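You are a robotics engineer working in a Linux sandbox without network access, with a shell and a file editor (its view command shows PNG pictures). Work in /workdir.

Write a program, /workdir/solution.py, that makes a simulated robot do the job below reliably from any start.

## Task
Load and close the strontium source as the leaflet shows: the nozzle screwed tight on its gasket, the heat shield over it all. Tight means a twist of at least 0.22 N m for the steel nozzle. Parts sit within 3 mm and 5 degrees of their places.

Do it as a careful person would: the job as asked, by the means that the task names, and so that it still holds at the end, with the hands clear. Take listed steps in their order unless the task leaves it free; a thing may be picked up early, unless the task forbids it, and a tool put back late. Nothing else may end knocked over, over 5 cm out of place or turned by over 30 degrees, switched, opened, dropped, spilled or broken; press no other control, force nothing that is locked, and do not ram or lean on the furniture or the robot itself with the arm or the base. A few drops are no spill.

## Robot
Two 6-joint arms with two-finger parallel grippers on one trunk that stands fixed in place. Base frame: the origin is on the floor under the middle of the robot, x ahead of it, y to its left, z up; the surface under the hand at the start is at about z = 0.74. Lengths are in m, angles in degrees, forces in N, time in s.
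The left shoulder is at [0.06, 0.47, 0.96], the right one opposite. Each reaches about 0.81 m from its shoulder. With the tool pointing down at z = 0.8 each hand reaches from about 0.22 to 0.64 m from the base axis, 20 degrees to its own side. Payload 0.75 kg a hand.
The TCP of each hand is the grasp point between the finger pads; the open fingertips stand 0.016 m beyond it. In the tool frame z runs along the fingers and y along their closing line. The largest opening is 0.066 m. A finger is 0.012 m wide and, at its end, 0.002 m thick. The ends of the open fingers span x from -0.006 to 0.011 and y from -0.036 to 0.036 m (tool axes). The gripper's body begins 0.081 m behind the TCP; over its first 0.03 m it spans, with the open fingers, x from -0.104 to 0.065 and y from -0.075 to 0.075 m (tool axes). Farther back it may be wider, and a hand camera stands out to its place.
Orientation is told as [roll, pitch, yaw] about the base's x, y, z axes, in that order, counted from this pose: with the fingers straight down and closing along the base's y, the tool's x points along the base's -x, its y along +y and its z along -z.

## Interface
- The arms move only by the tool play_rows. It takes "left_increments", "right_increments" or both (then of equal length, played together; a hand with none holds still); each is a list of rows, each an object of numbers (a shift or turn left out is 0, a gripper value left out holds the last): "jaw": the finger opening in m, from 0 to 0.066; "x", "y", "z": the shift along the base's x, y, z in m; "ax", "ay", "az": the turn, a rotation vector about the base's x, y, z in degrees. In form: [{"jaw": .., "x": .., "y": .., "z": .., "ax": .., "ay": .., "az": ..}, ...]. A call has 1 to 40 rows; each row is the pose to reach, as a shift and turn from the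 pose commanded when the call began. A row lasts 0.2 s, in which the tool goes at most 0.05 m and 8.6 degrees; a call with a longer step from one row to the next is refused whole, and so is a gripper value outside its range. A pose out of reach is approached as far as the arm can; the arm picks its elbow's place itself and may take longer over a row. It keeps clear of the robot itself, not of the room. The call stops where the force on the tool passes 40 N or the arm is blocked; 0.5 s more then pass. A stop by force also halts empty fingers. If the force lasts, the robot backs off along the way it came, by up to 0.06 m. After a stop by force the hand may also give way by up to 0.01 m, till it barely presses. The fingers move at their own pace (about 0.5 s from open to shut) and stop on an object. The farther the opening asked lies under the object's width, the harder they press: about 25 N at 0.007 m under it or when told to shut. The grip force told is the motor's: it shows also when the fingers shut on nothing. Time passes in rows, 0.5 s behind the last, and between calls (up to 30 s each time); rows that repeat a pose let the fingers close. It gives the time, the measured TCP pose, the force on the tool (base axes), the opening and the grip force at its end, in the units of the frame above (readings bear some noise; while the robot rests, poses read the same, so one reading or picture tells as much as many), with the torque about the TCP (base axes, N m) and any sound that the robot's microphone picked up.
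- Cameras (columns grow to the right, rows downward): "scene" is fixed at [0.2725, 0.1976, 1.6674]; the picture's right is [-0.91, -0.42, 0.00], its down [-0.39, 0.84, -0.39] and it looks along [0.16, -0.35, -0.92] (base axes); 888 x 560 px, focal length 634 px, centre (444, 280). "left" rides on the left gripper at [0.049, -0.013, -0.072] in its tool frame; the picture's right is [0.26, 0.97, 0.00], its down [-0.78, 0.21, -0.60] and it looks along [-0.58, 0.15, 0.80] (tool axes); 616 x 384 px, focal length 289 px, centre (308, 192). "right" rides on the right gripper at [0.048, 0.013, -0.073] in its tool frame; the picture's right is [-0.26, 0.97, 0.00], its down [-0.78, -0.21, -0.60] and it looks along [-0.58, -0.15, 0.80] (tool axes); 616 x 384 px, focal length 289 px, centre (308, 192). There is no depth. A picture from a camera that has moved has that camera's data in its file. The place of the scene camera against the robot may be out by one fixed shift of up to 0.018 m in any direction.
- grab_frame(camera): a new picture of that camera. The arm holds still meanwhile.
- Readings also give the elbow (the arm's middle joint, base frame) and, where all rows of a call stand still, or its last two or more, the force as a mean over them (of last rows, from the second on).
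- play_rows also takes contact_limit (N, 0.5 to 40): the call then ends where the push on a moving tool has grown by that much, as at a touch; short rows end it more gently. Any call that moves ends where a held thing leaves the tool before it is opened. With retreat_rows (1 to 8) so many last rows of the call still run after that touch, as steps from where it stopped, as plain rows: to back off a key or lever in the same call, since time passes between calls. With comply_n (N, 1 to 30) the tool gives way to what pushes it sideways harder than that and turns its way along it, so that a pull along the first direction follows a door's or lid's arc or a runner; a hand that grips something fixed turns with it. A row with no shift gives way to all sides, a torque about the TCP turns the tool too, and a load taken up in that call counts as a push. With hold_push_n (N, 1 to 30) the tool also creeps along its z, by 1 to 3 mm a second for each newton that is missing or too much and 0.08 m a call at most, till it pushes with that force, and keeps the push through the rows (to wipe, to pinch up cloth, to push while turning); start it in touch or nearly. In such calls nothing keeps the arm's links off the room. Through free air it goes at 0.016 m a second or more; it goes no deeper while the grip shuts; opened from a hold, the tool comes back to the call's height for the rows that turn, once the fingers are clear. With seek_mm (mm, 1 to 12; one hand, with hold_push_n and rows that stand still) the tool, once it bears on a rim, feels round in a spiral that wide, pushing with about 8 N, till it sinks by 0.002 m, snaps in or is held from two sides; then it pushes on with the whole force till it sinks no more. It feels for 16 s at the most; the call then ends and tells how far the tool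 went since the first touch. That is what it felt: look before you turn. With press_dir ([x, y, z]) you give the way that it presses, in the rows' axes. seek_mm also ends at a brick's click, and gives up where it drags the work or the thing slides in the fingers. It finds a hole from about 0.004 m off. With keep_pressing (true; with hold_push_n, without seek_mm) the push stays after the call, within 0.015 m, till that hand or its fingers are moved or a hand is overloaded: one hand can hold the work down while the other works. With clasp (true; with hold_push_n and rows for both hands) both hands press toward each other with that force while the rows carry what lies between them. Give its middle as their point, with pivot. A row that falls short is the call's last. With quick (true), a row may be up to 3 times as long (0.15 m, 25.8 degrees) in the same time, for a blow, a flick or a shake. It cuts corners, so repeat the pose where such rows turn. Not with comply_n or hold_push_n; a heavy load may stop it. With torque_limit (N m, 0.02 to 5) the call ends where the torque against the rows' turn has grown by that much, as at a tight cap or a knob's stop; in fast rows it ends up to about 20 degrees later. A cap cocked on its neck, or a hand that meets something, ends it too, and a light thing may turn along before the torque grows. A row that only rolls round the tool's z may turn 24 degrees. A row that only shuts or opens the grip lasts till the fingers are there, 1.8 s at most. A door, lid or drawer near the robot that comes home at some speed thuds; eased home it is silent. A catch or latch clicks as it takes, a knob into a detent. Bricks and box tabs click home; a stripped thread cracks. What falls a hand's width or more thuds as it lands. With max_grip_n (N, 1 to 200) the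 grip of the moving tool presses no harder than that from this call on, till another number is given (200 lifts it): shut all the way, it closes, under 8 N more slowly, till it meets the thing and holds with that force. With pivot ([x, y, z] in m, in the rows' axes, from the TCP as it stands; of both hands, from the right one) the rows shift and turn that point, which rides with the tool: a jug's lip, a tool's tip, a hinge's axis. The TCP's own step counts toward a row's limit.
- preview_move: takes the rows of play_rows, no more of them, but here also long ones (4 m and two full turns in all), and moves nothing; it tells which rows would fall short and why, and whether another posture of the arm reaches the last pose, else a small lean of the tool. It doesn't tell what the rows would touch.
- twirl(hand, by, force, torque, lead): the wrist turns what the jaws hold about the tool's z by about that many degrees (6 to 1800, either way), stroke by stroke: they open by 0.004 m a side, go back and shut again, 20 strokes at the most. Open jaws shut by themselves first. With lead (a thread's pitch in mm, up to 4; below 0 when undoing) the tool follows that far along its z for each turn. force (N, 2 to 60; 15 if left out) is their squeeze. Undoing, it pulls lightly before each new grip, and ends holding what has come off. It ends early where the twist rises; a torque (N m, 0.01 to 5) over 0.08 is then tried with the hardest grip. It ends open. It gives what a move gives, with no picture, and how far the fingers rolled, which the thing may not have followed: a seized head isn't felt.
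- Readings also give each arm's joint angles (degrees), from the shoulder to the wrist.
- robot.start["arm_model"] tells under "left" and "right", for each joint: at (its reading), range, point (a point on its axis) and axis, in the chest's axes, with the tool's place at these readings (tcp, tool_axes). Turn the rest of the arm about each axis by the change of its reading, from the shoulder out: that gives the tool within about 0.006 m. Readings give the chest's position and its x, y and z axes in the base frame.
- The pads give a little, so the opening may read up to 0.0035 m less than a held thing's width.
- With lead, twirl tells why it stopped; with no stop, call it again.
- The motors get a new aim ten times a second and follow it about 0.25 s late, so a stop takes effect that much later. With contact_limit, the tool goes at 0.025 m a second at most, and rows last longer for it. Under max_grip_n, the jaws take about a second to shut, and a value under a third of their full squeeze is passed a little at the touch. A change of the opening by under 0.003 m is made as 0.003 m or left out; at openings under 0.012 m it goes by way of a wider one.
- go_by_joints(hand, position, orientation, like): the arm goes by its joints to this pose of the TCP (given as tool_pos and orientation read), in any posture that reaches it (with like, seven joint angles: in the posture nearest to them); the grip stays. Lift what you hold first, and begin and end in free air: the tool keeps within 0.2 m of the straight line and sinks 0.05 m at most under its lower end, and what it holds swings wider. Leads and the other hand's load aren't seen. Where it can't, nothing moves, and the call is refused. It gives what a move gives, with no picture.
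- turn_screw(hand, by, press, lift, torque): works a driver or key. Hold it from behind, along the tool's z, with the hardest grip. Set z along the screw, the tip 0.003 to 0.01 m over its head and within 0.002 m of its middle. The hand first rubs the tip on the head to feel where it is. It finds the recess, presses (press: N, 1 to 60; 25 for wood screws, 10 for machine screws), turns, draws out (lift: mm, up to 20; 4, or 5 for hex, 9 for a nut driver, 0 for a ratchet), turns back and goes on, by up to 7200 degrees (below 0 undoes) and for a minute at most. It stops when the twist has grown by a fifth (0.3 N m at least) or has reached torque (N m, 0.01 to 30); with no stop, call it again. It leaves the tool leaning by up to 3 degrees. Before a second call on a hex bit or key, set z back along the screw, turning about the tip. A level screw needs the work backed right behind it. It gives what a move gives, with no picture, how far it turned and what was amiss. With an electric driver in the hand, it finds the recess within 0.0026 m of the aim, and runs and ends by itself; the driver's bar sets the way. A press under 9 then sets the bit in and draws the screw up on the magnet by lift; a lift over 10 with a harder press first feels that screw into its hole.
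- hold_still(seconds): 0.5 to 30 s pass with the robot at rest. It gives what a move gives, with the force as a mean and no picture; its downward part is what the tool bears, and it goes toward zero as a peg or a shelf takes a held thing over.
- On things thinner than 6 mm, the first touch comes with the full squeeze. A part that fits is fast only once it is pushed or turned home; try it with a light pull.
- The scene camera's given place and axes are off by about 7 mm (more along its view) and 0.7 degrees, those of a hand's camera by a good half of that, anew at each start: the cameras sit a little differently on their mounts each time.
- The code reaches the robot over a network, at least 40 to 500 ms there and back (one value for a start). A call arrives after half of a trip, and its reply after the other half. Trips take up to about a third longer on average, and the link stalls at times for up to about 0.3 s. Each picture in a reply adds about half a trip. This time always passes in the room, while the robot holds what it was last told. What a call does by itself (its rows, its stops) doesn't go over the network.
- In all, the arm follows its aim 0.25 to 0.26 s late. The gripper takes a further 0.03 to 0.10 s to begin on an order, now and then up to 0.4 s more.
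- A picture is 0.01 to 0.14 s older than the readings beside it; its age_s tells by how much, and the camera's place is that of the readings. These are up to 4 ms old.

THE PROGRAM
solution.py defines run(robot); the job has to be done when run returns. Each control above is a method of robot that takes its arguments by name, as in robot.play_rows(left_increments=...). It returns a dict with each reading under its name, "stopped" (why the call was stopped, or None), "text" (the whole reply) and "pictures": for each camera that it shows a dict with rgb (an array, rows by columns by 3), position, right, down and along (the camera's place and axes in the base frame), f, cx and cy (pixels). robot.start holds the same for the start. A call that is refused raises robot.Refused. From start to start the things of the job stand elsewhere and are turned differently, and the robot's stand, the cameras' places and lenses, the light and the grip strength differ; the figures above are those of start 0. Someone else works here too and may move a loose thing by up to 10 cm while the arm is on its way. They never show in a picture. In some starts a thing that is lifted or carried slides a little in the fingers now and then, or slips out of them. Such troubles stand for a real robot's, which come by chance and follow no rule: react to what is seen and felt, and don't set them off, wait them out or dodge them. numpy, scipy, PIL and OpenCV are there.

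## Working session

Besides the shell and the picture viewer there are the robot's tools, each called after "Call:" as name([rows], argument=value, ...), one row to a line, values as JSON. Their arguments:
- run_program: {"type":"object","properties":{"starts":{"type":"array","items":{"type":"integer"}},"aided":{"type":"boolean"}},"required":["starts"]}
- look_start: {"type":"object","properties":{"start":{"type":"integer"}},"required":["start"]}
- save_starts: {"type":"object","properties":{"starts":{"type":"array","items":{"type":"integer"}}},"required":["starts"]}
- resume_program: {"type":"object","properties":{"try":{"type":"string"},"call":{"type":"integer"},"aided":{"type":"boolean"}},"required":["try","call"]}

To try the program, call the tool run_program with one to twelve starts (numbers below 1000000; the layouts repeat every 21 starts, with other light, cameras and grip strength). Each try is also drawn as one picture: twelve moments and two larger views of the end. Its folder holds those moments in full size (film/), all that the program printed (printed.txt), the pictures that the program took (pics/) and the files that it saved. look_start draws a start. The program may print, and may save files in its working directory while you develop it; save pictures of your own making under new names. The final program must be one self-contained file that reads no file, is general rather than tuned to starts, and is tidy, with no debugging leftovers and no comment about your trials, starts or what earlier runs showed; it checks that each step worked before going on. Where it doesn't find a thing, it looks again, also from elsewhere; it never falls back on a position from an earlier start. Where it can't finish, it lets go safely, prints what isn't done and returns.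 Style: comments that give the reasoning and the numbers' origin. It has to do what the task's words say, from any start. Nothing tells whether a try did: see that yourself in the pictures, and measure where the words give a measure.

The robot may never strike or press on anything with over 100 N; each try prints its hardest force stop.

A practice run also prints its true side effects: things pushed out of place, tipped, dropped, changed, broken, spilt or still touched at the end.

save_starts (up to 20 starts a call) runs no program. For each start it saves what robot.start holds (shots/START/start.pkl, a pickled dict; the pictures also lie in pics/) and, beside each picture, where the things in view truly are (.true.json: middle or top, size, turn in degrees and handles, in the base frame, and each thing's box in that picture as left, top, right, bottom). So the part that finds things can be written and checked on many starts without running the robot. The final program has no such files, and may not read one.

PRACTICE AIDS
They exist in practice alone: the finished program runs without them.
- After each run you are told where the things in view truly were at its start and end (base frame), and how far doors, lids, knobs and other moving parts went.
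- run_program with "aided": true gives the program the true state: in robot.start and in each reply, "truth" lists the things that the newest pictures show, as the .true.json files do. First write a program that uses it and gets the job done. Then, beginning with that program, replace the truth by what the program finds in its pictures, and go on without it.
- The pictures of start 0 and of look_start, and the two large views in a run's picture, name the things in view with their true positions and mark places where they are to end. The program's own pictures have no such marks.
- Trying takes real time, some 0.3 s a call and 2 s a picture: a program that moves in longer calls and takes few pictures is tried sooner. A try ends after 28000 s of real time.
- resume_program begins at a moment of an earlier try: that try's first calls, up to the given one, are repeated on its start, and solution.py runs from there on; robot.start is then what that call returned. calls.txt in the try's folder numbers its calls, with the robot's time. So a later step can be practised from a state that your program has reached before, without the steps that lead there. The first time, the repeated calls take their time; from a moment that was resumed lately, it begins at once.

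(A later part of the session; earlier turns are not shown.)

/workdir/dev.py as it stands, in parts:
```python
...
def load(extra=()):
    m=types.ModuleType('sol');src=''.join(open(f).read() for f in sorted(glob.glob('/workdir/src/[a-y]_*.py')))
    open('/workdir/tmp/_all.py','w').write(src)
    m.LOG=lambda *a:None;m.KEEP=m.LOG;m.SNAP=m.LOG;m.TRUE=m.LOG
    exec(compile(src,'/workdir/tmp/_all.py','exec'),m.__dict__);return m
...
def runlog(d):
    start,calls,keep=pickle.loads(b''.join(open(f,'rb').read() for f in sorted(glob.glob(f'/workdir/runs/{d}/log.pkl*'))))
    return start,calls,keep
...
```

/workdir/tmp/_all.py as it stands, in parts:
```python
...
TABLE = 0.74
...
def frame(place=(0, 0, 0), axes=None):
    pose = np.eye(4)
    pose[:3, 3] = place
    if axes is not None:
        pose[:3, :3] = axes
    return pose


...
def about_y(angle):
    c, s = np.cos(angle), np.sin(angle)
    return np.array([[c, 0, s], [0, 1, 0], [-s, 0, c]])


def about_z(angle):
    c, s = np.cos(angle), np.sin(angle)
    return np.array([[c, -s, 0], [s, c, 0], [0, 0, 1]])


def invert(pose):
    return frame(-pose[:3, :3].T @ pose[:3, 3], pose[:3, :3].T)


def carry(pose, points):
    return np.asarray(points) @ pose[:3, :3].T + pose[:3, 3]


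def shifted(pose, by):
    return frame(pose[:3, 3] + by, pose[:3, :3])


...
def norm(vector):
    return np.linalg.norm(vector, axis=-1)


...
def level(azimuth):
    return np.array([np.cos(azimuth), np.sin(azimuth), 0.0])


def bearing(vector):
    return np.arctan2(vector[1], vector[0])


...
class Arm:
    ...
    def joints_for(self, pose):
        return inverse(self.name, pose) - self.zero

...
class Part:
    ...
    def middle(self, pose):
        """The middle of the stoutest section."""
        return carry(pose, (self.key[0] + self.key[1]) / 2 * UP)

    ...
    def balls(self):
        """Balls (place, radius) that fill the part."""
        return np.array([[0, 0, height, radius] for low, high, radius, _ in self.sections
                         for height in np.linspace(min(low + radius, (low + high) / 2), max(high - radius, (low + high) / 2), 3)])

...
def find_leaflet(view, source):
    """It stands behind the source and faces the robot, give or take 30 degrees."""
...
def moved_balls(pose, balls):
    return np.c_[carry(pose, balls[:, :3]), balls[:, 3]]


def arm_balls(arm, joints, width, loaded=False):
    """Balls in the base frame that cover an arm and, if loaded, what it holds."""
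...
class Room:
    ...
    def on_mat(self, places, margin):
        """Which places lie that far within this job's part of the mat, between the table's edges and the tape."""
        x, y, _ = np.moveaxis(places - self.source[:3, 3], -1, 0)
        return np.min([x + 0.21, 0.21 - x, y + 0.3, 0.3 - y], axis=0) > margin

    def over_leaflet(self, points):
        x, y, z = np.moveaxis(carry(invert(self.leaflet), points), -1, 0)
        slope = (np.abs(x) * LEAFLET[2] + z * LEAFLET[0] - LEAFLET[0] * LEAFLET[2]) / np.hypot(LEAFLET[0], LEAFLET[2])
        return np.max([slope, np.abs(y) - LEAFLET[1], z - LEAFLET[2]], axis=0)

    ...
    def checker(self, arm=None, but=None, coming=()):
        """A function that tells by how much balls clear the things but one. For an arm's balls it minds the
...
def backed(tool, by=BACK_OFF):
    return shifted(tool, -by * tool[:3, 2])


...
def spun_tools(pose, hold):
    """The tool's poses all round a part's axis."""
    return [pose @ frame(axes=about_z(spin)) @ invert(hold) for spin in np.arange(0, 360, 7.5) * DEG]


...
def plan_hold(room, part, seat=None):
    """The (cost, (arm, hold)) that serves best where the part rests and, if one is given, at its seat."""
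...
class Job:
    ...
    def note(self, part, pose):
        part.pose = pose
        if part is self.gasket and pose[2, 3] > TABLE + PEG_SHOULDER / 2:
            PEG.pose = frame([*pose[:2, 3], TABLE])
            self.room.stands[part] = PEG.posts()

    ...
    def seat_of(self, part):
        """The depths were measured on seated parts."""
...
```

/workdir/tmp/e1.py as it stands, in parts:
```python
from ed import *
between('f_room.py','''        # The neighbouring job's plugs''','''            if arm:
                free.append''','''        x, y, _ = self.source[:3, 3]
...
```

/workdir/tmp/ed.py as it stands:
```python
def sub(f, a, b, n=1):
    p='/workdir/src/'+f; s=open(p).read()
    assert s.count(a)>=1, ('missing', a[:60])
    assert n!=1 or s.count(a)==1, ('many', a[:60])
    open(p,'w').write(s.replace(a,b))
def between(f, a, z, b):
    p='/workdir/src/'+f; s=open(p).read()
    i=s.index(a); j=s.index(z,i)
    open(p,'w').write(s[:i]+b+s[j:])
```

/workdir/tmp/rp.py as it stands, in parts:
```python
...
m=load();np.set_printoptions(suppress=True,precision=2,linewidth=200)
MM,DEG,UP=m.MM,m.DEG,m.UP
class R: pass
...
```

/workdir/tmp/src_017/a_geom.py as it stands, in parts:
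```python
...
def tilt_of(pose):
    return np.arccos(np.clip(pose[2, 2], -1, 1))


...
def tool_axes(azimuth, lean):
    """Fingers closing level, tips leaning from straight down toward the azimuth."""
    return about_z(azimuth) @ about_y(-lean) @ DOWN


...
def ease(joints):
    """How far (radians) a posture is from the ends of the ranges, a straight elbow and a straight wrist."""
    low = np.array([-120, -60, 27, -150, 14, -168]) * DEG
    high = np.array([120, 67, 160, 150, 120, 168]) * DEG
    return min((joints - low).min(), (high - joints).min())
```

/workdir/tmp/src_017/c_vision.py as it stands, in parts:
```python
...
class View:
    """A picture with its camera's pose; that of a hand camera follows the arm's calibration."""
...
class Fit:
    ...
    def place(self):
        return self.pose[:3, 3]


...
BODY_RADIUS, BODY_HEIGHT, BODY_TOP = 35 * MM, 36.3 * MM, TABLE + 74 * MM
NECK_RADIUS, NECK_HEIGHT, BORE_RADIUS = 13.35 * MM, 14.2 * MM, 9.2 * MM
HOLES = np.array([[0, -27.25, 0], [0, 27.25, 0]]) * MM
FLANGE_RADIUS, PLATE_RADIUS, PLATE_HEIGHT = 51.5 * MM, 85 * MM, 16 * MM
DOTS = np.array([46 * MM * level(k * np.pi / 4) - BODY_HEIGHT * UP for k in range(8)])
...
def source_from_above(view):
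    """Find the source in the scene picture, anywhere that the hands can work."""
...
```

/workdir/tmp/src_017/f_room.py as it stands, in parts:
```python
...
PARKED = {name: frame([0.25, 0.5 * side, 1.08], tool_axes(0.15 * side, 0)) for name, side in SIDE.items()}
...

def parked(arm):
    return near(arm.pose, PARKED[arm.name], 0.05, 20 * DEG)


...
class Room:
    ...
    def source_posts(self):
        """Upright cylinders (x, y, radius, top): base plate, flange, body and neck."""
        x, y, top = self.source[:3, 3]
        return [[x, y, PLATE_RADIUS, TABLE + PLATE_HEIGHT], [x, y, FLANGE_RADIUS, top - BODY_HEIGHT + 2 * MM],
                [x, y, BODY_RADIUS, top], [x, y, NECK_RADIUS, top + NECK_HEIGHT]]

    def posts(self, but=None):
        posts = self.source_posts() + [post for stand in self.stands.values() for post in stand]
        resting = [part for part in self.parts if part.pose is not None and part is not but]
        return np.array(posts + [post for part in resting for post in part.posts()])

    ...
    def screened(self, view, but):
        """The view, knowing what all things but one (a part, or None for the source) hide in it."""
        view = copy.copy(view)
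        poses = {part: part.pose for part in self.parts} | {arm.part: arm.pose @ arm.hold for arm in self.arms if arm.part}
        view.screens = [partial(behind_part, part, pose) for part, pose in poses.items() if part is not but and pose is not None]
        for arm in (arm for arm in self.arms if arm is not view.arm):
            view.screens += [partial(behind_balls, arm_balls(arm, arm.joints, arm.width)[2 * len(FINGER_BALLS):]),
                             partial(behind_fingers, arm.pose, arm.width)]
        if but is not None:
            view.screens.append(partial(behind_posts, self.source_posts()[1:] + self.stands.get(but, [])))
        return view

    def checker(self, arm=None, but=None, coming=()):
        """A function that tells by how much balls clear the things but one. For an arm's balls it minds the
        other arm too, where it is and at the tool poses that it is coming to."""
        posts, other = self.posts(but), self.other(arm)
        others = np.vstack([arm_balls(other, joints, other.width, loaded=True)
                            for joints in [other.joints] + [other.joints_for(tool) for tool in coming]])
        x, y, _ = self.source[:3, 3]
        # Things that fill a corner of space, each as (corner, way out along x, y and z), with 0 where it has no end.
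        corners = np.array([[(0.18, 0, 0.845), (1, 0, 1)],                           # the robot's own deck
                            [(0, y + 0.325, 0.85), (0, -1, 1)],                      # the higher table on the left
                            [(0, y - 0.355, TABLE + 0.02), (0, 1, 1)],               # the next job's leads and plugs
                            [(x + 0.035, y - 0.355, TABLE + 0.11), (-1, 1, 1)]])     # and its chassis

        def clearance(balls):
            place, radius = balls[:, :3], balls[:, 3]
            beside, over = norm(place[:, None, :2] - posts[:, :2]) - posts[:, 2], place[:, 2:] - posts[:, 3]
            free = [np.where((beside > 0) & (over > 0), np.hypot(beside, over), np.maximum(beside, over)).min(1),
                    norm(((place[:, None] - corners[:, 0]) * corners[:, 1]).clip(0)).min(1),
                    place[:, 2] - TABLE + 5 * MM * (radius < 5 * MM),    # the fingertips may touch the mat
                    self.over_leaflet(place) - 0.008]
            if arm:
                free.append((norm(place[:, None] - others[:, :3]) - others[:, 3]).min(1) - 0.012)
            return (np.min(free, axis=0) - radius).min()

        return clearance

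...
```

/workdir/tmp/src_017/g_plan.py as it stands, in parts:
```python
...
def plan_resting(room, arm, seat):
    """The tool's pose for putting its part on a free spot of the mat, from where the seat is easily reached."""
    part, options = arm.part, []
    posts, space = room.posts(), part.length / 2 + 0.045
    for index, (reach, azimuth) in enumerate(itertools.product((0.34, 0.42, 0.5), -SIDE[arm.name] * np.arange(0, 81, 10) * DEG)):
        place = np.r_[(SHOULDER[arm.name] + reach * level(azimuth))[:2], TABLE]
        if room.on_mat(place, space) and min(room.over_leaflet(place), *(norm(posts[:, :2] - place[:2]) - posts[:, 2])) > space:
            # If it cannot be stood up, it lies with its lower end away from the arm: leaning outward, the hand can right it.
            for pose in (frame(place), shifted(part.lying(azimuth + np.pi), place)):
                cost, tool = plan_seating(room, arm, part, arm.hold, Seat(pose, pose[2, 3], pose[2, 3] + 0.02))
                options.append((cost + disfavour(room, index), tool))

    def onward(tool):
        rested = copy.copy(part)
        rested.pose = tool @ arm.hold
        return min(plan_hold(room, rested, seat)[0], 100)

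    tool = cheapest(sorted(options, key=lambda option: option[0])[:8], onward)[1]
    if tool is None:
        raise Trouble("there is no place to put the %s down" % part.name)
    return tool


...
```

View /workdir/tmp/a.png

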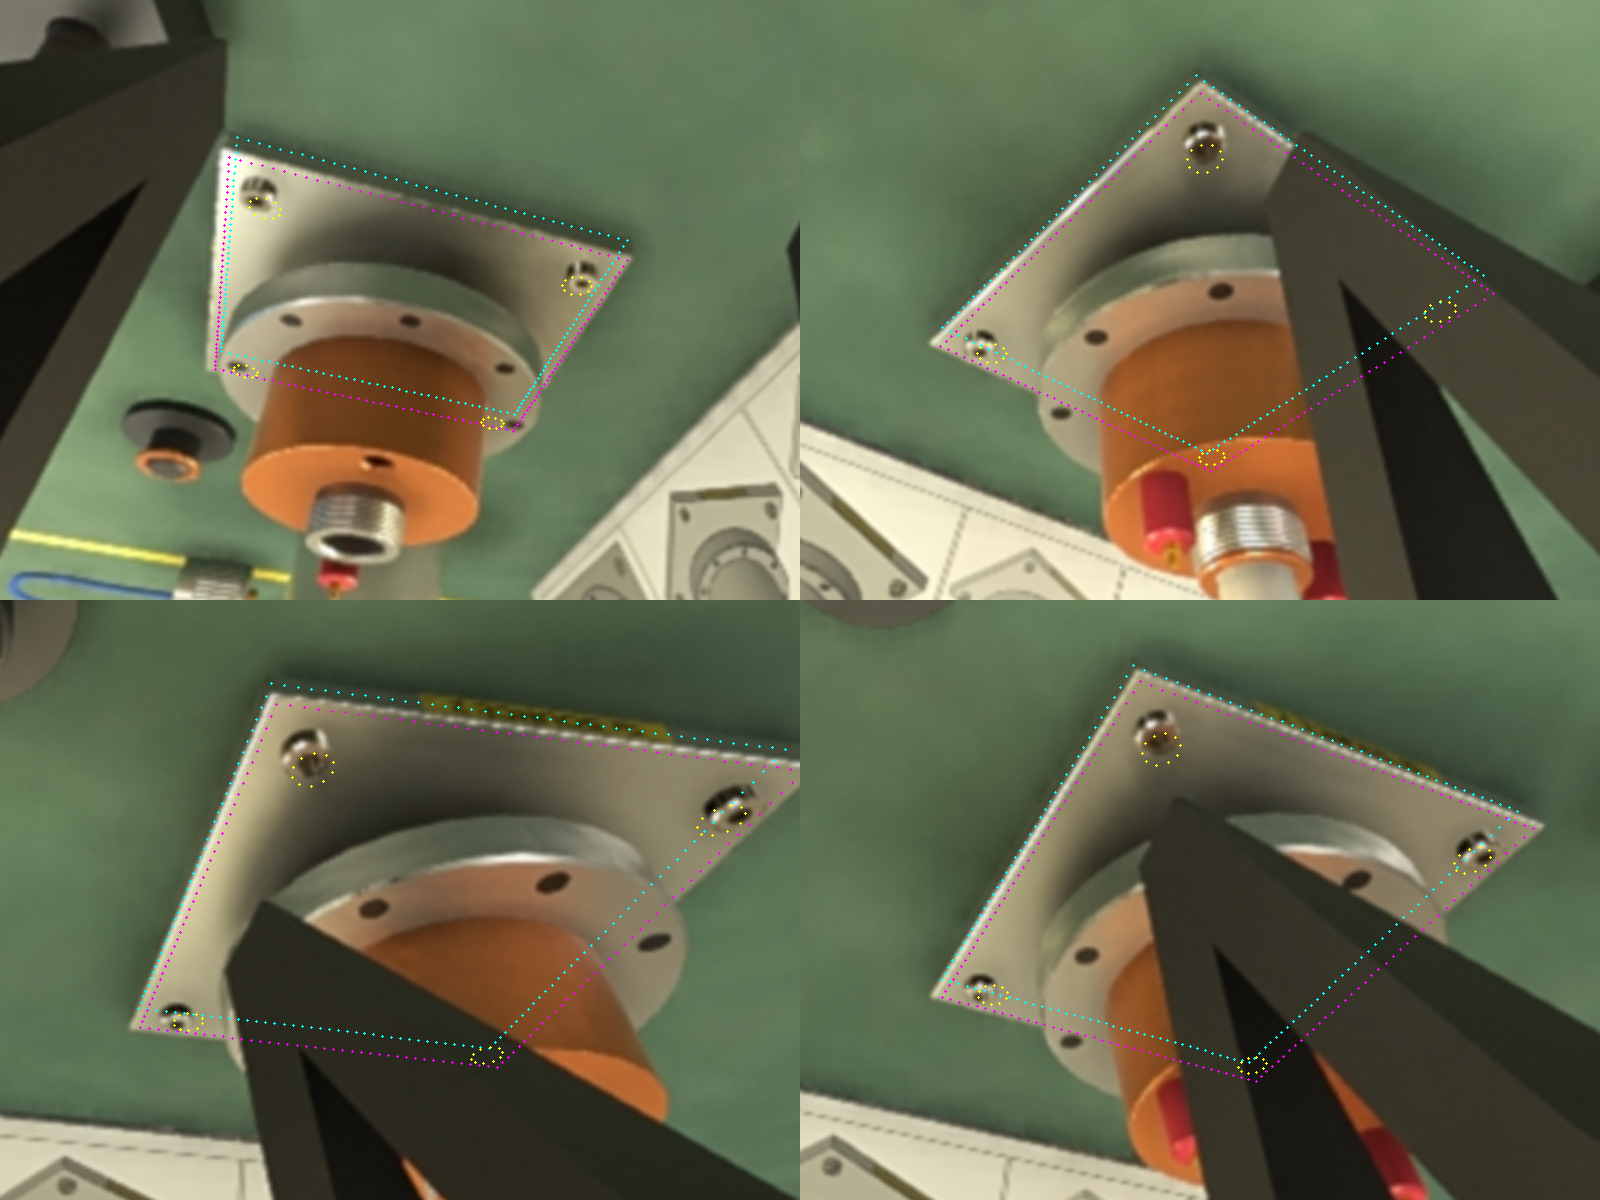

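```bash
cd /workdir/tmp; python3 - <<'E'
from ed import *
sub('c_vision.py','FLANGE_RADIUS, PLATE_RADIUS, PLATE_HEIGHT = 51.5 * MM, 85 * MM, 16 * MM','FLANGE_RADIUS = 51.5 * MM\nSCREWS = np.array([(x, y, 0) for x in (-51, 51) for y in (-51, 51)]) * MM      # in the corners of the base plate')
sub('f_room.py','''        """Upright cylinders (x, y, radius, top): base plate, flange, body and neck."""
        x, y, top = self.source[:3, 3]
        return [[x, y, PLATE_RADIUS, TABLE + PLATE_HEIGHT], [x, y, FLANGE_RADIUS, top - BODY_HEIGHT + 2 * MM],
                [x, y, BODY_RADIUS, top], [x, y, NECK_RADIUS, top + NECK_HEIGHT]]
''','''        """Upright cylinders (x, y, radius, top): flange, body and neck."""
        x, y, top = self.source[:3, 3]
        return [[x, y, FLANGE_RADIUS, top - BODY_HEIGHT + 2 * MM], [x, y, BODY_RADIUS, top], [x, y, NECK_RADIUS, top + NECK_HEIGHT]]
''')
sub('f_room.py','''        posts = self.source_posts() + [post for stand in self.stands.values() for post in stand]
''','''        posts = self.source_posts() + [[x, y, 5.5 * MM, TABLE + 13 * MM] for x, y, _ in carry(self.source, SCREWS)]
        posts += [post for stand in self.stands.values() for post in stand]
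''')
sub('f_room.py','self.source_posts()[1:] + self.stands','self.source_posts() + self.stands')
between('f_room.py','''        x, y, _ = self.source[:3, 3]
        # Things that fill''','''
        def clearance''','''        on_table = invert(shifted(self.source, (TABLE - self.source[2, 3]) * UP))
''')
sub('f_room.py','''                    norm(((place[:, None] - corners[:, 0]) * corners[:, 1]).clip(0)).min(1),
''','''                    off_boxes(place, DECK), off_boxes(carry(on_table, place), FIXTURES),
''')
sub('f_room.py','''

def parked(arm):''','''# Boxes by their lowest and highest corners: the robot's own deck, and what is fixed round the source's foot.
DECK = np.array([[(-999, -999, 0), (180, 999, 845)]]) * MM
FIXTURES = np.array([[(-63, -63, -99), (63, 63, 9)],                 # its base plate
                     [(-999, 325, -99), (999, 999, 110)],            # the higher table on the left
                     [(-999, -999, -99), (999, -362, 18)],           # the next job's leads and plugs
                     [(52, -999, -99), (999, -362, 105)]]) * MM      # and its chassis, with the handles


def off_boxes(points, boxes):
    return norm(np.maximum(boxes[:, 0] - points[:, None], points[:, None] - boxes[:, 1]).clip(0)).min(1)


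def parked(arm):''')
sub('g_plan.py','''    posts, space = room.posts(), part.length / 2 + 0.045
''','''    posts, space = np.vstack([room.posts(), [*room.source[:2, 3], 0.075, 0]]), part.length / 2 + 0.045
''')
E
cat > lay.py <<'E'
"""Rooms of the 21 layouts from the truth."""
from rp import *
import json,os
def build_layouts():
    L={}
    for i in range(21):
        T={}
        for j in (i,i+21):
            for f in glob.glob(f'/workdir/shots/{j}/pics/*.true.json'):
                for t in json.load(open(f))['things']:
                    if 'centre' in t: T[t['name'],tuple(t['centre'])]=t
        for r in glob.glob('/workdir/runs/01[27]_*/log.pkl'):
            if int(r.split('start')[1].split('/')[0])%21==i:
                s,c,K=runlog(r.split('/')[-2])
                for o in c[:6]:
                    for t in o[2].get('truth',[]):
                        if 'centre' in t: T[t['name'],tuple(t['centre'])]=t
        s=pickle.load(open(f'/workdir/shots/{i}/start.pkl','rb'));v=m.View(s['pictures']['scene'])
        S=m.source_from_above(v)[0];y=min([.165,.065,.015,-.085,-.035,.115,-.135,-.185,.215],key=lambda v:abs(v-S[1,3]))
        off=np.array([.475,y,.8145])-S[:3,3];leaf=m.shifted(m.find_leaflet(v,S)[1],off*[1,1,0])
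        L[i]=dict(T=list(T.values()),source=m.frame([.475,y,.8145]),leaflet=leaf)
        print(i,y,leaf[:2,3],round(m.bearing(leaf[:3,0])/DEG),[(t['centre'][:2],t['yaw']+90) for t in T.values() if 'leaflet' in t['name']],sorted({t['name'].split()[-1] for t in T.values()}))
    pickle.dump(L,open('lay.pkl','wb'))
def lying_at(p,C,yaw): return m.frame([C[0],C[1],m.TABLE+p.radius],m.about_z(yaw*DEG+np.pi)@m.about_y(np.pi/2))@m.frame(-UP*p.length/2)
def room_of(i,upto='nozzle'):
    L=pickle.load(open('lay.pkl','rb'))[i];r=R();r.start=pickle.load(open(f'/workdir/shots/{i}/start.pkl','rb'));J=m.Job(r)
    J.room.source,J.room.leaflet=L['source'],L['leaflet'];J.P={p.name:p for p in J.parts};hs=0
    for a in J.arms: a.joints=a.joints_for(m.PARKED[a.name])
    for t in L['T']:
        n=t['name'].split()[-1];C=np.array(t['centre'])
        if n=='block': J.room.stands[J.slug]=[[*(C+m.level(t['yaw']*DEG)*x)[:2],24*MM,m.TABLE+22*MM] for x in np.linspace(-60,60,6)*MM]
        if n=='heater' and hs<2: p=J.parts[hs];hs+=1
        elif n in J.P: p=J.P[n]
        else: continue
        J.note(p,lying_at(p,C,t['yaw']) if n=='nozzle' else m.frame([*C[:2],m.TABLE+next(iter(p.rests))[0]]))
    for p in J.parts:
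        if p.name==upto: break
        p.pose=J.seat_of(p).pose;J.seated.append(p)
    return J
if __name__=='__main__': build_layouts()
E
python3 lay.py
```

```text
0 -0.085 [ 0.78 -0.09] -1 [] ['block', 'crucible', 'gasket', 'heater', 'lead', 'nozzle', 'peg', 'plug', 'shield', 'slug']
1 -0.185 [ 0.83 -0.04] -17 [([0.723, -0.126], -17.0)] ['block', 'crucible', 'gasket', 'heater', 'lead', 'leaflet', 'nozzle', 'peg', 'plug', 'shield', 'slug']
2 0.165 [0.82 0.13] 1 [] ['block', 'crucible', 'gasket', 'heater', 'lead', 'nozzle', 'peg', 'plug', 'shield', 'slug']
3 -0.035 [ 0.74 -0.11] 0 [([0.743, -0.109], 2.0)] ['block', 'crucible', 'gasket', 'heater', 'lead', 'leaflet', 'nozzle', 'peg', 'plug', 'shield', 'slug']
4 0.065 [0.75 0.  ] 7 [([0.74, -0.001], 7.0)] ['block', 'crucible', 'gasket', 'heater', 'lead', 'leaflet', 'nozzle', 'peg', 'plug', 'shield', 'slug']
5 -0.085 [ 0.77 -0.19] -14 [] ['block', 'crucible', 'gasket', 'heater', 'lead', 'nozzle', 'peg', 'plug', 'shield', 'slug']
6 -0.085 [ 0.79 -0.05] -15 [([0.787, -0.039], -12.0)] ['block', 'crucible', 'gasket', 'heater', 'lead', 'leaflet', 'nozzle', 'peg', 'plug', 'shield', 'slug']
7 0.165 [0.74 0.24] -5 [([0.735, 0.241], -5.0)] ['block', 'crucible', 'gasket', 'heater', 'lead', 'leaflet', 'nozzle', 'peg', 'plug', 'shield', 'slug']
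8 -0.085 [ 0.8  -0.16] -3 [] ['block', 'crucible', 'gasket', 'heater', 'lead', 'nozzle', 'peg', 'plug', 'shield', 'slug']
9 0.115 [0.59 0.02] 24 [([0.701, 0.076], 1.0)] ['block', 'crucible', 'gasket', 'heater', 'lead', 'leaflet', 'nozzle', 'peg', 'plug', 'shield', 'slug']
10 0.065 [0.77 0.11] -10 [([0.767, 0.121], -9.0)] ['block', 'crucible', 'gasket', 'heater', 'lead', 'leaflet', 'nozzle', 'peg', 'plug', 'shield', 'slug']
11 0.015 [0.8 0. ] 1 [([0.792, -0.003], 0.0)] ['block', 'crucible', 'gasket', 'heater', 'lead', 'leaflet', 'nozzle', 'peg', 'plug', 'shield', 'slug']
12 0.065 [0.71 0.09] 2 [([0.699, 0.094], 2.0)] ['block', 'crucible', 'gasket', 'heater', 'lead', 'leaflet', 'nozzle', 'peg', 'plug', 'shield', 'slug']
13 0.015 [0.78 0.06] -13 [] ['block', 'crucible', 'gasket', 'heater', 'lead', 'nozzle', 'peg', 'plug', 'shield', 'slug']
14 -0.085 [ 0.77 -0.08] -5 [([0.759, -0.074], -4.0)] ['block', 'crucible', 'gasket', 'heater', 'lead', 'leaflet', 'nozzle', 'peg', 'plug', 'shield', 'slug']
15 0.065 [0.77 0.06] -5 [] ['block', 'crucible', 'gasket', 'heater', 'lead', 'nozzle', 'peg', 'plug', 'shield', 'slug']
16 0.065 [0.79 0.08] -8 [([0.79, 0.083], -7.0)] ['block', 'crucible', 'gasket', 'heater', 'lead', 'leaflet', 'nozzle', 'peg', 'plug', 'shield', 'slug']
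17 -0.035 [ 0.81 -0.01] -3 [([0.807, -0.012], -3.0)] ['block', 'crucible', 'gasket', 'heater', 'lead', 'leaflet', 'nozzle', 'peg', 'plug', 'shield', 'slug']
18 0.115 [0.81 0.15] -1 [] ['block', 'crucible', 'gasket', 'heater', 'lead', 'nozzle', 'peg', 'plug', 'shield', 'slug']
19 -0.035 [ 0.75 -0.08] -4 [([0.747, -0.073], -3.0)] ['block', 'crucible', 'gasket', 'heater', 'lead', 'leaflet', 'nozzle', 'peg', 'plug', 'shield', 'slug']
20 0.065 [0.8  0.12] 5 [([0.787, 0.123], 6.0)] ['block', 'crucible', 'gasket', 'heater', 'lead', 'leaflet', 'nozzle', 'peg', 'plug', 'shield', 'slug']
```

```bash
cd /workdir/tmp; python3 - <<'E'
import pickle,numpy as np
from rp import m,DEG
L=pickle.load(open('lay.pkl','rb'))
for i,l in L.items():
    for t in l['T']:
        if 'leaflet' in t['name']: l['leaflet']=m.frame([*t['centre'][:2],m.TABLE],m.about_z((t['yaw']+90)*DEG))
        if 'patch' in t['name']: l['source']=m.frame([.475,t['centre'][1]+.41,.8145])
pickle.dump(L,open('lay.pkl','wb'));print([round(l['source'][1,3],3) for l in L.values()])
E
cat > mc.py <<'E'
from lay import *
import copy,itertools
half=int(sys.argv[1]);rng=np.random.default_rng(half);out=[]
def legal(J,p):
    cl=J.room.checker(but=p);b=m.moved_balls(p.pose,p.balls());b[:,2]+=1*MM
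    b=b[b[:,3]>6*MM];b[:,3]-=0
    P=J.room.posts(p);d=min((m.norm(x[:2]-P[:,:2])-P[:,2]-x[3]).min() for x in b)
    loc=b[:,:3]-J.room.source[:3,3]
    plate=(m.norm(np.maximum(np.abs(loc[:,:2])-.0625,0))-b[:,3]).min()
    return min(d,plate)>4*MM and (J.room.over_leaflet(b[:,:3]*[1,1,0]+[0,0,m.TABLE])-b[:,3]).min()>0 and J.room.on_mat(p.middle(p.pose),-.035) and b[:,0].min()>.285
def scenarios(i,n):
    yield 'base',room_of(i)
    for k in range(n):
        for _ in range(100):
            J=room_of(i);p=J.nozzle if k%3 else J.shield
            C=m.carry(p.pose,p.length/2*UP)+m.level(rng.uniform(0,7))*rng.uniform(.06,.1)
            p.pose=lying_at(p,C,rng.uniform(-180,180)) if p is J.nozzle else m.frame([*C[:2],m.TABLE])
            if legal(J,p): yield p.name,J;break
if __name__=='__main__':
  for i in range(half,21,2):
    for tag,J in scenarios(i,9):
        N=J.nozzle;seat=J.seat_of(N);t=time.time()
        a=m.plan_hold(J.room,N,seat)[0];b=m.plan_hold(J.room,N)[0] if not np.isfinite(a) else 0;e=0
        if not np.isfinite(b):
            P=J.shield.pose;J.shield.pose=None;e=m.plan_hold(J.room,N)[0];J.shield.pose=P
        out.append((i,tag,N.pose,J.shield.pose,a,b,e))
        if not np.isfinite(b) or tag=='base': print(i,tag,(N.middle(N.pose)-J.room.source[:3,3])[:2].round(3).tolist(),np.round([a,b,e],1),'%.0fs'%(time.time()-t),flush=True)
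  pickle.dump(out,open('mc%d.pkl'%half,'wb'))
E
export OMP_NUM_THREADS=1; python3 mc.py 0 > mc0.txt & python3 mc.py 1 > mc1.txt; wait; cat mc0.txt mc1.txt
```

```text
[np.float64(-0.085), np.float64(-0.035), np.float64(0.165), np.float64(-0.035), np.float64(0.065), np.float64(-0.085), np.float64(-0.085), np.float64(0.165), np.float64(-0.085), np.float64(0.115), np.float64(0.065), np.float64(0.015), np.float64(0.065), np.float64(0.015), np.float64(-0.085), np.float64(0.065), np.float64(0.065), np.float64(-0.035), np.float64(0.115), np.float64(-0.035), np.float64(0.065)]
0 base [0.11, -0.21] [11.3  0.   0. ] 0s
2 base [-0.168, -0.127] [5.2 0.  0. ] 0s
4 base [-0.125, -0.209] [7.4 0.  0. ] 0s
6 base [0.016, -0.17] [16.9  0.   0. ] 0s
8 base [-0.163, -0.055] [8.3 0.  0. ] 0s
10 base [-0.172, -0.084] [15.2  0.   0. ] 1s
12 base [-0.148, 0.052] [11.  0.  0.] 1s
14 base [-0.076, -0.209] [6.3 0.  0. ] 0s
16 base [-0.158, -0.041] [4.8 0.  0. ] 0s
18 base [-0.134, -0.03] [5.4 0.  0. ] 0s
20 base [-0.094, -0.216] [5.5 0.  0. ] 0s
1 base [0.033, -0.219] [7.8 0.  0. ] 0s
3 base [0.075, -0.28] [14.2  0.   0. ] 0s
5 base [0.013, -0.146] [11.  0.  0.] 0s
7 base [0.074, -0.074] [inf inf inf] 1s
7 shield [0.074, -0.074] [inf inf inf] 1s
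7 shield [0.074, -0.074] [inf inf inf] 1s
7 shield [0.074, -0.074] [inf inf inf] 1s
9 base [-0.047, -0.3] [12.9  0.   0. ] 0s
11 base [0.092, 0.069] [24.3  0.   0. ] 0s
11 nozzle [0.178, 0.03] [inf inf inf] 1s
11 nozzle [0.132, -0.008] [ inf  inf 13.5] 1s
11 nozzle [0.098, -0.002] [inf inf inf] 1s
13 base [-0.106, 0.096] [12.2  0.   0. ] 0s
15 base [0.014, -0.165] [4.2 0.  0. ] 0s
15 shield [0.014, -0.165] [inf inf 2.2] 1s
17 base [-0.146, -0.18] [14.5  0.   0. ] 1s
19 base [0.067, -0.135] [4.6 0.  0. ] 0s
```

```bash
cd /workdir/tmp; cat > why.py <<'E'
from lay import *
import itertools
def terms(J,arm,tool,width):
    room=J.room;balls=m.arm_balls(arm,arm.joints_for(tool),width);cl=room.checker()
    v=np.array([cl(b[None]) for b in balls]);k=v.argmin();return round(v[k]/MM,1),int(k),((balls[k,:3]-[*room.source[:2,3],m.TABLE])/MM).round().tolist()
def analyse(J,holds,room_=m.TAKING_ROOM,top=5):
    N=J.nozzle;cl=J.room.checker();R=[]
    for arm in J.arms:
        for tag,hold,w,tools in holds:
            for tool in tools:
                if tool[2,2]>0: continue
                e=min(m.ease(arm.joints_for(t)) for t in (tool,m.backed(tool),m.shifted(tool,m.BACK_OFF*UP)))
                if not e>-3*DEG: continue
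                c=min(cl(m.arm_balls(arm,arm.joints_for(t),w+room_)) for t in (tool,m.backed(tool,.02),m.backed(tool)))
                R.append((c,arm,tag,tool,w,e))
    for c,arm,tag,tool,w,e in sorted(R,key=lambda r:-r[0])[:top]:
        print('   ',arm.name,tag,'clear %.1f ease %.0f tilt %.0f'%(c/MM,e/DEG,180-m.tilt_of(tool)/DEG),terms(J,arm,tool,w+room_),(arm.joints_for(tool)/DEG).round())
def normal(N,hs=(26,)):
    out=[]
    for h in hs:
        N.grip_height=h*MM
        for lean in np.arange(-135,136,7.5): out.append(((h,float(lean)),N.hold(lean*DEG),N.grip_width,m.spun_tools(N.pose,N.hold(lean*DEG))))
    N.grip_height=26*MM;return out
def endon(N):
    out=[];P=N.pose;ax=P[:3,2];C=m.carry(P,19.6*MM*UP)
    for s in(1,-1):
        for lean in np.arange(-75,76,7.5):
            az=m.bearing(np.cross(s*ax,UP));tool=m.frame(C+13*MM*UP,m.tool_axes(az,lean*DEG))@m.frame(-m.PINCH)
            out.append((('end',s,float(lean)),None,39*MM,[tool]))
    return out
if __name__=='__main__':
  O=pickle.load(open('mc0.pkl','rb'))+pickle.load(open('mc1.pkl','rb'))
  for i,tag,Np,Sp,a,b,e in O:
    if np.isfinite(b) or (i==7 and tag=='shield'): continue
    J=room_of(i);N=J.nozzle;N.pose=Np;J.shield.pose=Sp;print(i,tag,'nozzle',(N.middle(Np)-J.room.source[:3,3]).round(3),'axis',round(m.bearing(Np[:3,2])/DEG),'shield',(Sp[:2,3]-J.room.source[:2,3]).round(3))
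    analyse(J,normal(N),top=2);analyse(J,normal(N,(10,18,32)),8*MM,top=2);analyse(J,endon(N),top=2)
E
python3 why.py; grep -n "def ease" -A12 ../src/a_geom.py;  grep -n "def tool_axes" -A6 ../src/a_geom.py; grep -n "LIMIT" ../src/a_geom.py
```

```text
7 base nozzle [ 0.07 -0.07 -0.06] axis 27 shield [-0.13 -0.02]
    left (26, 90.0) clear -0.5 ease -2 tilt 8 (np.float64(-0.5), 18, [49.0, -27.0, 74.0]) [-36.  69.  29.  -4.  75. -62.]
    left (26, -105.0) clear -1.3 ease -3 tilt 15 (np.float64(-1.3), 36, [34.0, -43.0, 75.0]) [-42.  70.  30.  14.  76. 108.]
    left (32, -90.0) clear 2.6 ease -2 tilt 8 (np.float64(2.6), 36, [51.0, -29.0, 74.0]) [-36.  69.  30.  -4.  74. 118.]
    right (10, -135.0) clear 2.3 ease -3 tilt 47 (np.float64(2.3), 26, [59.0, -58.0, 30.0]) [  51.   70.   41.  -18.   23. -135.]
    left ('end', 1, 7.5) clear 4.0 ease -2 tilt 8 (np.float64(4.0), 2, [98.0, -57.0, 26.0]) [-37.  68.  30.  -3.  76.  27.]
    left ('end', -1, -7.5) clear 3.9 ease 3 tilt 8 (np.float64(3.9), 19, [98.0, -57.0, 26.0]) [ -36.   64.   37.   -4.   72. -152.]
11 nozzle nozzle [ 0.18  0.03 -0.06] axis 8 shield [ 0.08 -0.14]
    left (26, 135.0) clear 1.4 ease -3 tilt 52 (np.float64(1.4), 2, [181.0, 50.0, -0.0]) [-40.  70.  43.  46.  23. -97.]
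    left (26, 135.0) clear -1.0 ease -1 tilt 56 (np.float64(-1.0), 2, [182.0, 48.0, -3.0]) [ -39.   68.   50.   61.   15. -116.]
    left (10, 120.0) clear -1.5 ease -2 tilt 41 (np.float64(-1.5), 22, [176.0, 13.0, 34.0]) [-37.  69.  40.   5.  30. -56.]
    left (10, 127.5) clear -1.6 ease 0 tilt 47 (np.float64(-1.6), 22, [175.0, 13.0, 34.0]) [-39.  67.  47.  26.  23. -77.]
11 nozzle nozzle [ 0.13 -0.01 -0.06] axis -142 shield [ 0.08 -0.14]
    left (26, -97.5) clear -3.2 ease -1 tilt 45 (np.float64(-3.2), 0, [120.0, 1.0, -3.0]) [-35.  68.  43. -38.  32. -44.]
    left (26, -90.0) clear -5.9 ease -3 tilt 38 (np.float64(-5.9), 47, [49.0, 7.0, 81.0]) [-38.  70.  36. -13.  38. -69.]
    left (10, -82.5) clear -3.0 ease -2 tilt 38 (np.float64(-3.0), 2, [126.0, 6.0, 1.0]) [-39.  69.  37.  -0.  35. -80.]
    left (10, -97.5) clear -4.6 ease -3 tilt 45 (np.float64(-4.6), 2, [126.0, 5.0, -0.0]) [-34.  70.  40. -37.  34. -44.]
    left ('end', 1, -37.5) clear 2.3 ease -1 tilt 38 (np.float64(2.3), 0, [109.0, -25.0, 25.0]) [ -38.   68.   39.  -14.   38. -158.]
    left ('end', -1, 37.5) clear 2.1 ease -3 tilt 38 (np.float64(2.1), 21, [109.0, -25.0, 25.0]) [-38.  70.  33. -13.  41.  20.]
11 nozzle nozzle [ 0.1  -0.   -0.06] axis 139 shield [ 0.08 -0.14]
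    left (26, -60.0) clear 0.9 ease -1 tilt 41 (np.float64(0.9), 22, [83.0, -15.0, 35.0]) [-33.  68.  41. -41.  49.  22.]
    left (26, 60.0) clear 0.3 ease -2 tilt 47 (np.float64(0.3), 20, [106.0, 15.0, -0.0]) [ -31.   69.   43.  -51.   51. -153.]
    left (32, -52.5) clear 0.2 ease 3 tilt 51 (np.float64(0.2), 22, [81.0, -6.0, 36.0]) [-31.  64.  55. -63.  41.  40.]
    left (32, -60.0) clear 0.2 ease 1 tilt 41 (np.float64(0.2), 22, [80.0, -9.0, 34.0]) [-33.  66.  45. -43.  48.  24.]
    right ('end', 1, 37.5) clear -20.3 ease 3 tilt 38 (np.float64(-20.3), 18, [32.0, -4.0, 75.0]) [ 42.  64.  45.   7.  34. -11.]
    right ('end', -1, -37.5) clear -23.2 ease -1 tilt 38 (np.float64(-23.2), 36, [29.0, -7.0, 72.0]) [ 42.  63.  49.   8.  32. 168.]
15 shield nozzle [ 0.01 -0.17 -0.06] axis 171 shield [-0.01 -0.22]
    right (26, -45.0) clear -5.3 ease -1 tilt 56 (np.float64(-5.3), 30, [-8.0, -183.0, 39.0]) [ 59.  68.  49. -56.  82.  70.]
    left (26, -45.0) clear -5.3 ease -0 tilt 56 (np.float64(-5.3), 30, [-8.0, -183.0, 39.0]) [ -57.   62.   63.   87.   14. -144.]
    right (32, 45.0) clear -2.2 ease 0 tilt 56 (np.float64(-2.2), 4, [-9.0, -183.0, 31.0]) [  60.   67.   53.  -55.   81. -107.]
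    left (32, 45.0) clear -2.2 ease 1 tilt 56 (np.float64(-2.2), 4, [-9.0, -183.0, 31.0]) [-58.  62.  64.  92.  15.  30.]
    right ('end', -1, 7.5) clear 4.0 ease 5 tilt 8 (np.float64(4.0), 21, [-13.0, -156.0, 26.0]) [ 42.  62.  42.  -5.  82. 142.]
    right ('end', -1, 0.0) clear -2.2 ease 12 tilt 0 (np.float64(-2.2), 36, [-36.0, -170.0, 93.0]) [ 41.  55.  54.   0.  70. 140.]
167:def ease(joints):
168-    """How far (radians) a posture is from the ends of the ranges, a straight elbow and a straight wrist."""
169-    low = np.array([-120, -60, 27, -150, 14, -168]) * DEG
170-    high = np.array([120, 67, 160, 150, 120, 168]) * DEG
171-    return min((joints - low).min(), (high - joints).min())
133:def tool_axes(azimuth, lean):
134-    """Fingers closing level, tips leaning from straight down toward the azimuth."""
135-    return about_z(azimuth) @ about_y(-lean) @ DOWN
136-
137-
138-def elbow_of(name, joints):
139-    return SHOULDER[name] + about_z(joints[0]) @ about_y(joints[1] + CRANK)[:, 2] * UPPER_ARM
```

```bash
cd /workdir/tmp; grep -n "grip_width\|grips(" ../src/[a-h]_*.py | cut -c1-170; python3 -c "
import pickle
s=pickle.load(open('/workdir/shots/0/start.pkl','rb'));print([j['range'] for j in s['arm_model']['left']['joints']] if 'joints' in s['arm_model']['left'] else s['arm_model']['left'])"; sed -n 1,171p ../src/a_geom.py
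```

```text
../src/b_arm.py:210:    def grips(self, part):
../src/b_arm.py:212:        return -5 * MM < self.width - part.grip_width < 2.5 * MM
../src/e_parts.py:26:        self.grip_height, self.grip_width = np.array(hold) * MM
../src/g_plan.py:73:    clearance, width = room.checker(), part.grip_width + TAKING_ROOM
../src/g_plan.py:87:    widths = [part.grip_width, part.grip_width + LEAVING_ROOM]
../src/h_job.py:227:        arm.move([backed(tool, 0.025)], 0.008, jaw=part.grip_width + TAKING_ROOM)
../src/h_job.py:236:        if not arm.grips(part):
../src/h_job.py:261:        if not arm.grips(part):
../src/h_job.py:338:        arm.set_jaw(part.grip_width + LEAVING_ROOM)
../src/h_job.py:396:                    arm.part = arm.part if arm.grips(arm.part) else None
../src/h_job.py:453:            self.room.travel(arm, backed(start), jaw=nozzle.grip_width + TAKING_ROOM)
../src/h_job.py:461:        if not arm.grips(nozzle):
../src/h_job.py:475:        arm.set_jaw(nozzle.grip_width + TAKING_ROOM)
{'at': [55.04, 31.73, 0.0, 57.6, 0.1, 91.52, 54.9], 'range': [[-175.0, 175.0], [-104.0, 70.0], [0.0, 0.0], [2.0, 178.0], [-175.0, 175.0], [-105.0, 126.0], [-175.0, 175.0]], 'point': [[0.06, 0.47, -0.048], [0.06, 0.47, 0.0], [0.06, 0.47, 0.0], [0.1794, 0.2992, 0.2238], [0.294, 0.1353, 0.2262], [0.3513, 0.0533, 0.2274], [0.3503, 0.0545, 0.1226]], 'axis': [[0.0, 0.0, -1.0], [0.8196, 0.573, 0.0], [0.0, 0.0, 0.0], [0.8196, 0.573, 0.0], [-0.573, 0.8195, -0.0118], [0.8196, 0.573, -0.0018], [0.01, -0.0111, 0.9999]], 'slides': [False, False, False, False, False, False, False], 'tcp': [0.3494, 0.0555, 0.0277], 'tool_axes': [[-1.0, 0.0016, 0.0092], [0.0017, 0.9999, 0.0111], [-0.0092, 0.0111, -0.9999]]}
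import copy
import itertools
from contextlib import suppress
from functools import partial

import cv2
import numpy as np
from scipy.ndimage import map_coordinates
from scipy.sparse.csgraph import dijkstra
from scipy.spatial import ConvexHull
from scipy.spatial.transform import Rotation

MM = 0.001
DEG = np.pi / 180
UP = np.array([0.0, 0.0, 1.0])
TABLE = 0.74


class Trouble(Exception):
    """A step has gone wrong; the text says how."""


# ---------------------------------------------------------------- geometry
# Poses are 4 x 4 matrices, lengths are in m and angles in radians.

def frame(place=(0, 0, 0), axes=None):
    pose = np.eye(4)
    pose[:3, 3] = place
    if axes is not None:
        pose[:3, :3] = axes
    return pose


def turn(vector):
    return cv2.Rodrigues(np.asarray(vector, float))[0]


def turn_of(axes):
    return Rotation.from_matrix(axes).as_rotvec()


def about_x(angle):
    c, s = np.cos(angle), np.sin(angle)
    return np.array([[1, 0, 0], [0, c, -s], [0, s, c]])


def about_y(angle):
    c, s = np.cos(angle), np.sin(angle)
    return np.array([[c, 0, s], [0, 1, 0], [-s, 0, c]])


def about_z(angle):
    c, s = np.cos(angle), np.sin(angle)
    return np.array([[c, -s, 0], [s, c, 0], [0, 0, 1]])


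def invert(pose):
    return frame(-pose[:3, :3].T @ pose[:3, 3], pose[:3, :3].T)


def carry(pose, points):
    return np.asarray(points) @ pose[:3, :3].T + pose[:3, 3]


def shifted(pose, by):
    return frame(pose[:3, 3] + by, pose[:3, :3])


def nudged(pose, step):
    """The pose shifted by step[:3] and turned about its own origin by step[3:], in base axes."""
    return frame(pose[:3, 3] + step[:3], turn(step[3:6]) @ pose[:3, :3])


def gap(start, end):
    """The step that nudges start into end."""
    return np.r_[end[:3, 3] - start[:3, 3], turn_of(end[:3, :3] @ start[:3, :3].T)]


def near(pose, other, distance, angle):
    step = gap(pose, other)
    return norm(step[:3]) < distance and norm(step[3:]) < angle


def norm(vector):
    return np.linalg.norm(vector, axis=-1)


def unit(vector):
    return vector / np.maximum(norm(vector), 1e-12)[..., None]


def wrap(angle):
    return (angle + np.pi) % (2 * np.pi) - np.pi


def level(azimuth):
    return np.array([np.cos(azimuth), np.sin(azimuth), 0.0])


def bearing(vector):
    return np.arctan2(vector[1], vector[0])


def tilt_of(pose):
    return np.arccos(np.clip(pose[2, 2], -1, 1))


def righted(pose):
    """The pose turned upright by the shortest way."""
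    return nudged(pose, np.r_[0, 0, 0, unit(np.cross(pose[:3, 2], UP)) * tilt_of(pose)])


def spread_about(pose, pivot, sigmas):
    """The covariance of a nudge of the pose, from sigmas of shifts along and turns about a pivot frame's axes."""
    axes = pivot[:3, :3]
    effect = np.block([[axes, np.cross(axes.T, pose[:3, 3] - pivot[:3, 3]).T], [np.zeros((3, 3)), axes]]) * sigmas
    return effect @ effect.T


# -------------------------------------------------------------- kinematics
# Link lengths, shoulder places and ranges are those of robot.start["arm_model"]. Six joints move:
# waist, shoulder, elbow, forearm roll, wrist pitch, wrist roll. The left arm reads its waist and its
# rolls with the opposite sign; here both arms count them alike.

SIDE = {"left": 1, "right": -1}
SHOULDER = {name: np.array([0.06, 0.47 * side, 0.96]) for name, side in SIDE.items()}
UPPER_ARM, CRANK = np.hypot(0.06, 0.3), np.arctan2(0.06, 0.3)
FOREARM, HAND = 0.3, 0.1997
DOWN = np.diag([-1.0, 1.0, -1.0])
FLANGE = np.array([[0.0, 0, 1], [0, 1, 0], [-1, 0, 0]])


def tool_axes(azimuth, lean):
    """Fingers closing level, tips leaning from straight down toward the azimuth."""
    return about_z(azimuth) @ about_y(-lean) @ DOWN


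def elbow_of(name, joints):
    return SHOULDER[name] + about_z(joints[0]) @ about_y(joints[1] + CRANK)[:, 2] * UPPER_ARM


def forward(name, joints):
    forearm = about_z(joints[0]) @ about_y(joints[1] + joints[2] - np.pi / 2)
    axes = forearm @ about_x(joints[3]) @ about_y(joints[4]) @ about_x(joints[5]) @ FLANGE
    return frame(elbow_of(name, joints) + forearm[:, 0] * FOREARM + axes[:, 2] * HAND, axes)


def inverse(name, pose):
    """Joints for a tool pose (elbow up, wrist bent down); out of reach, those of the stretched arm."""
    wrist = pose[:3, 3] - pose[:3, 2] * HAND - SHOULDER[name]
    span = min(norm(wrist), UPPER_ARM + FOREARM - 1e-6)
    rise = np.arccos((UPPER_ARM ** 2 + span ** 2 - FOREARM ** 2) / (2 * UPPER_ARM * span))
    bend = np.arccos((UPPER_ARM ** 2 + FOREARM ** 2 - span ** 2) / (2 * UPPER_ARM * FOREARM))
    waist = bearing(wrist)
    shoulder = np.arctan2(norm(wrist[:2]), wrist[2]) - rise - CRANK
    elbow = np.pi - bend + CRANK
    rest = (about_z(waist) @ about_y(shoulder + elbow - np.pi / 2)).T @ pose[:3, :3] @ FLANGE.T
    return np.array([waist, shoulder, elbow, np.arctan2(rest[1, 0], -rest[2, 0]),
                     np.arccos(np.clip(rest[0, 0], -1, 1)), np.arctan2(rest[0, 1], rest[0, 2])])


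def jacobian(name, joints):
    here = forward(name, joints)
    return np.array([gap(here, forward(name, joints + step)) for step in np.eye(6) * 1e-5]).T / 1e-5


def ease(joints):
    """How far (radians) a posture is from the ends of the ranges, a straight elbow and a straight wrist."""
    low = np.array([-120, -60, 27, -150, 14, -168]) * DEG
    high = np.array([120, 67, 160, 150, 120, 168]) * DEG
    return min((joints - low).min(), (high - joints).min())
```

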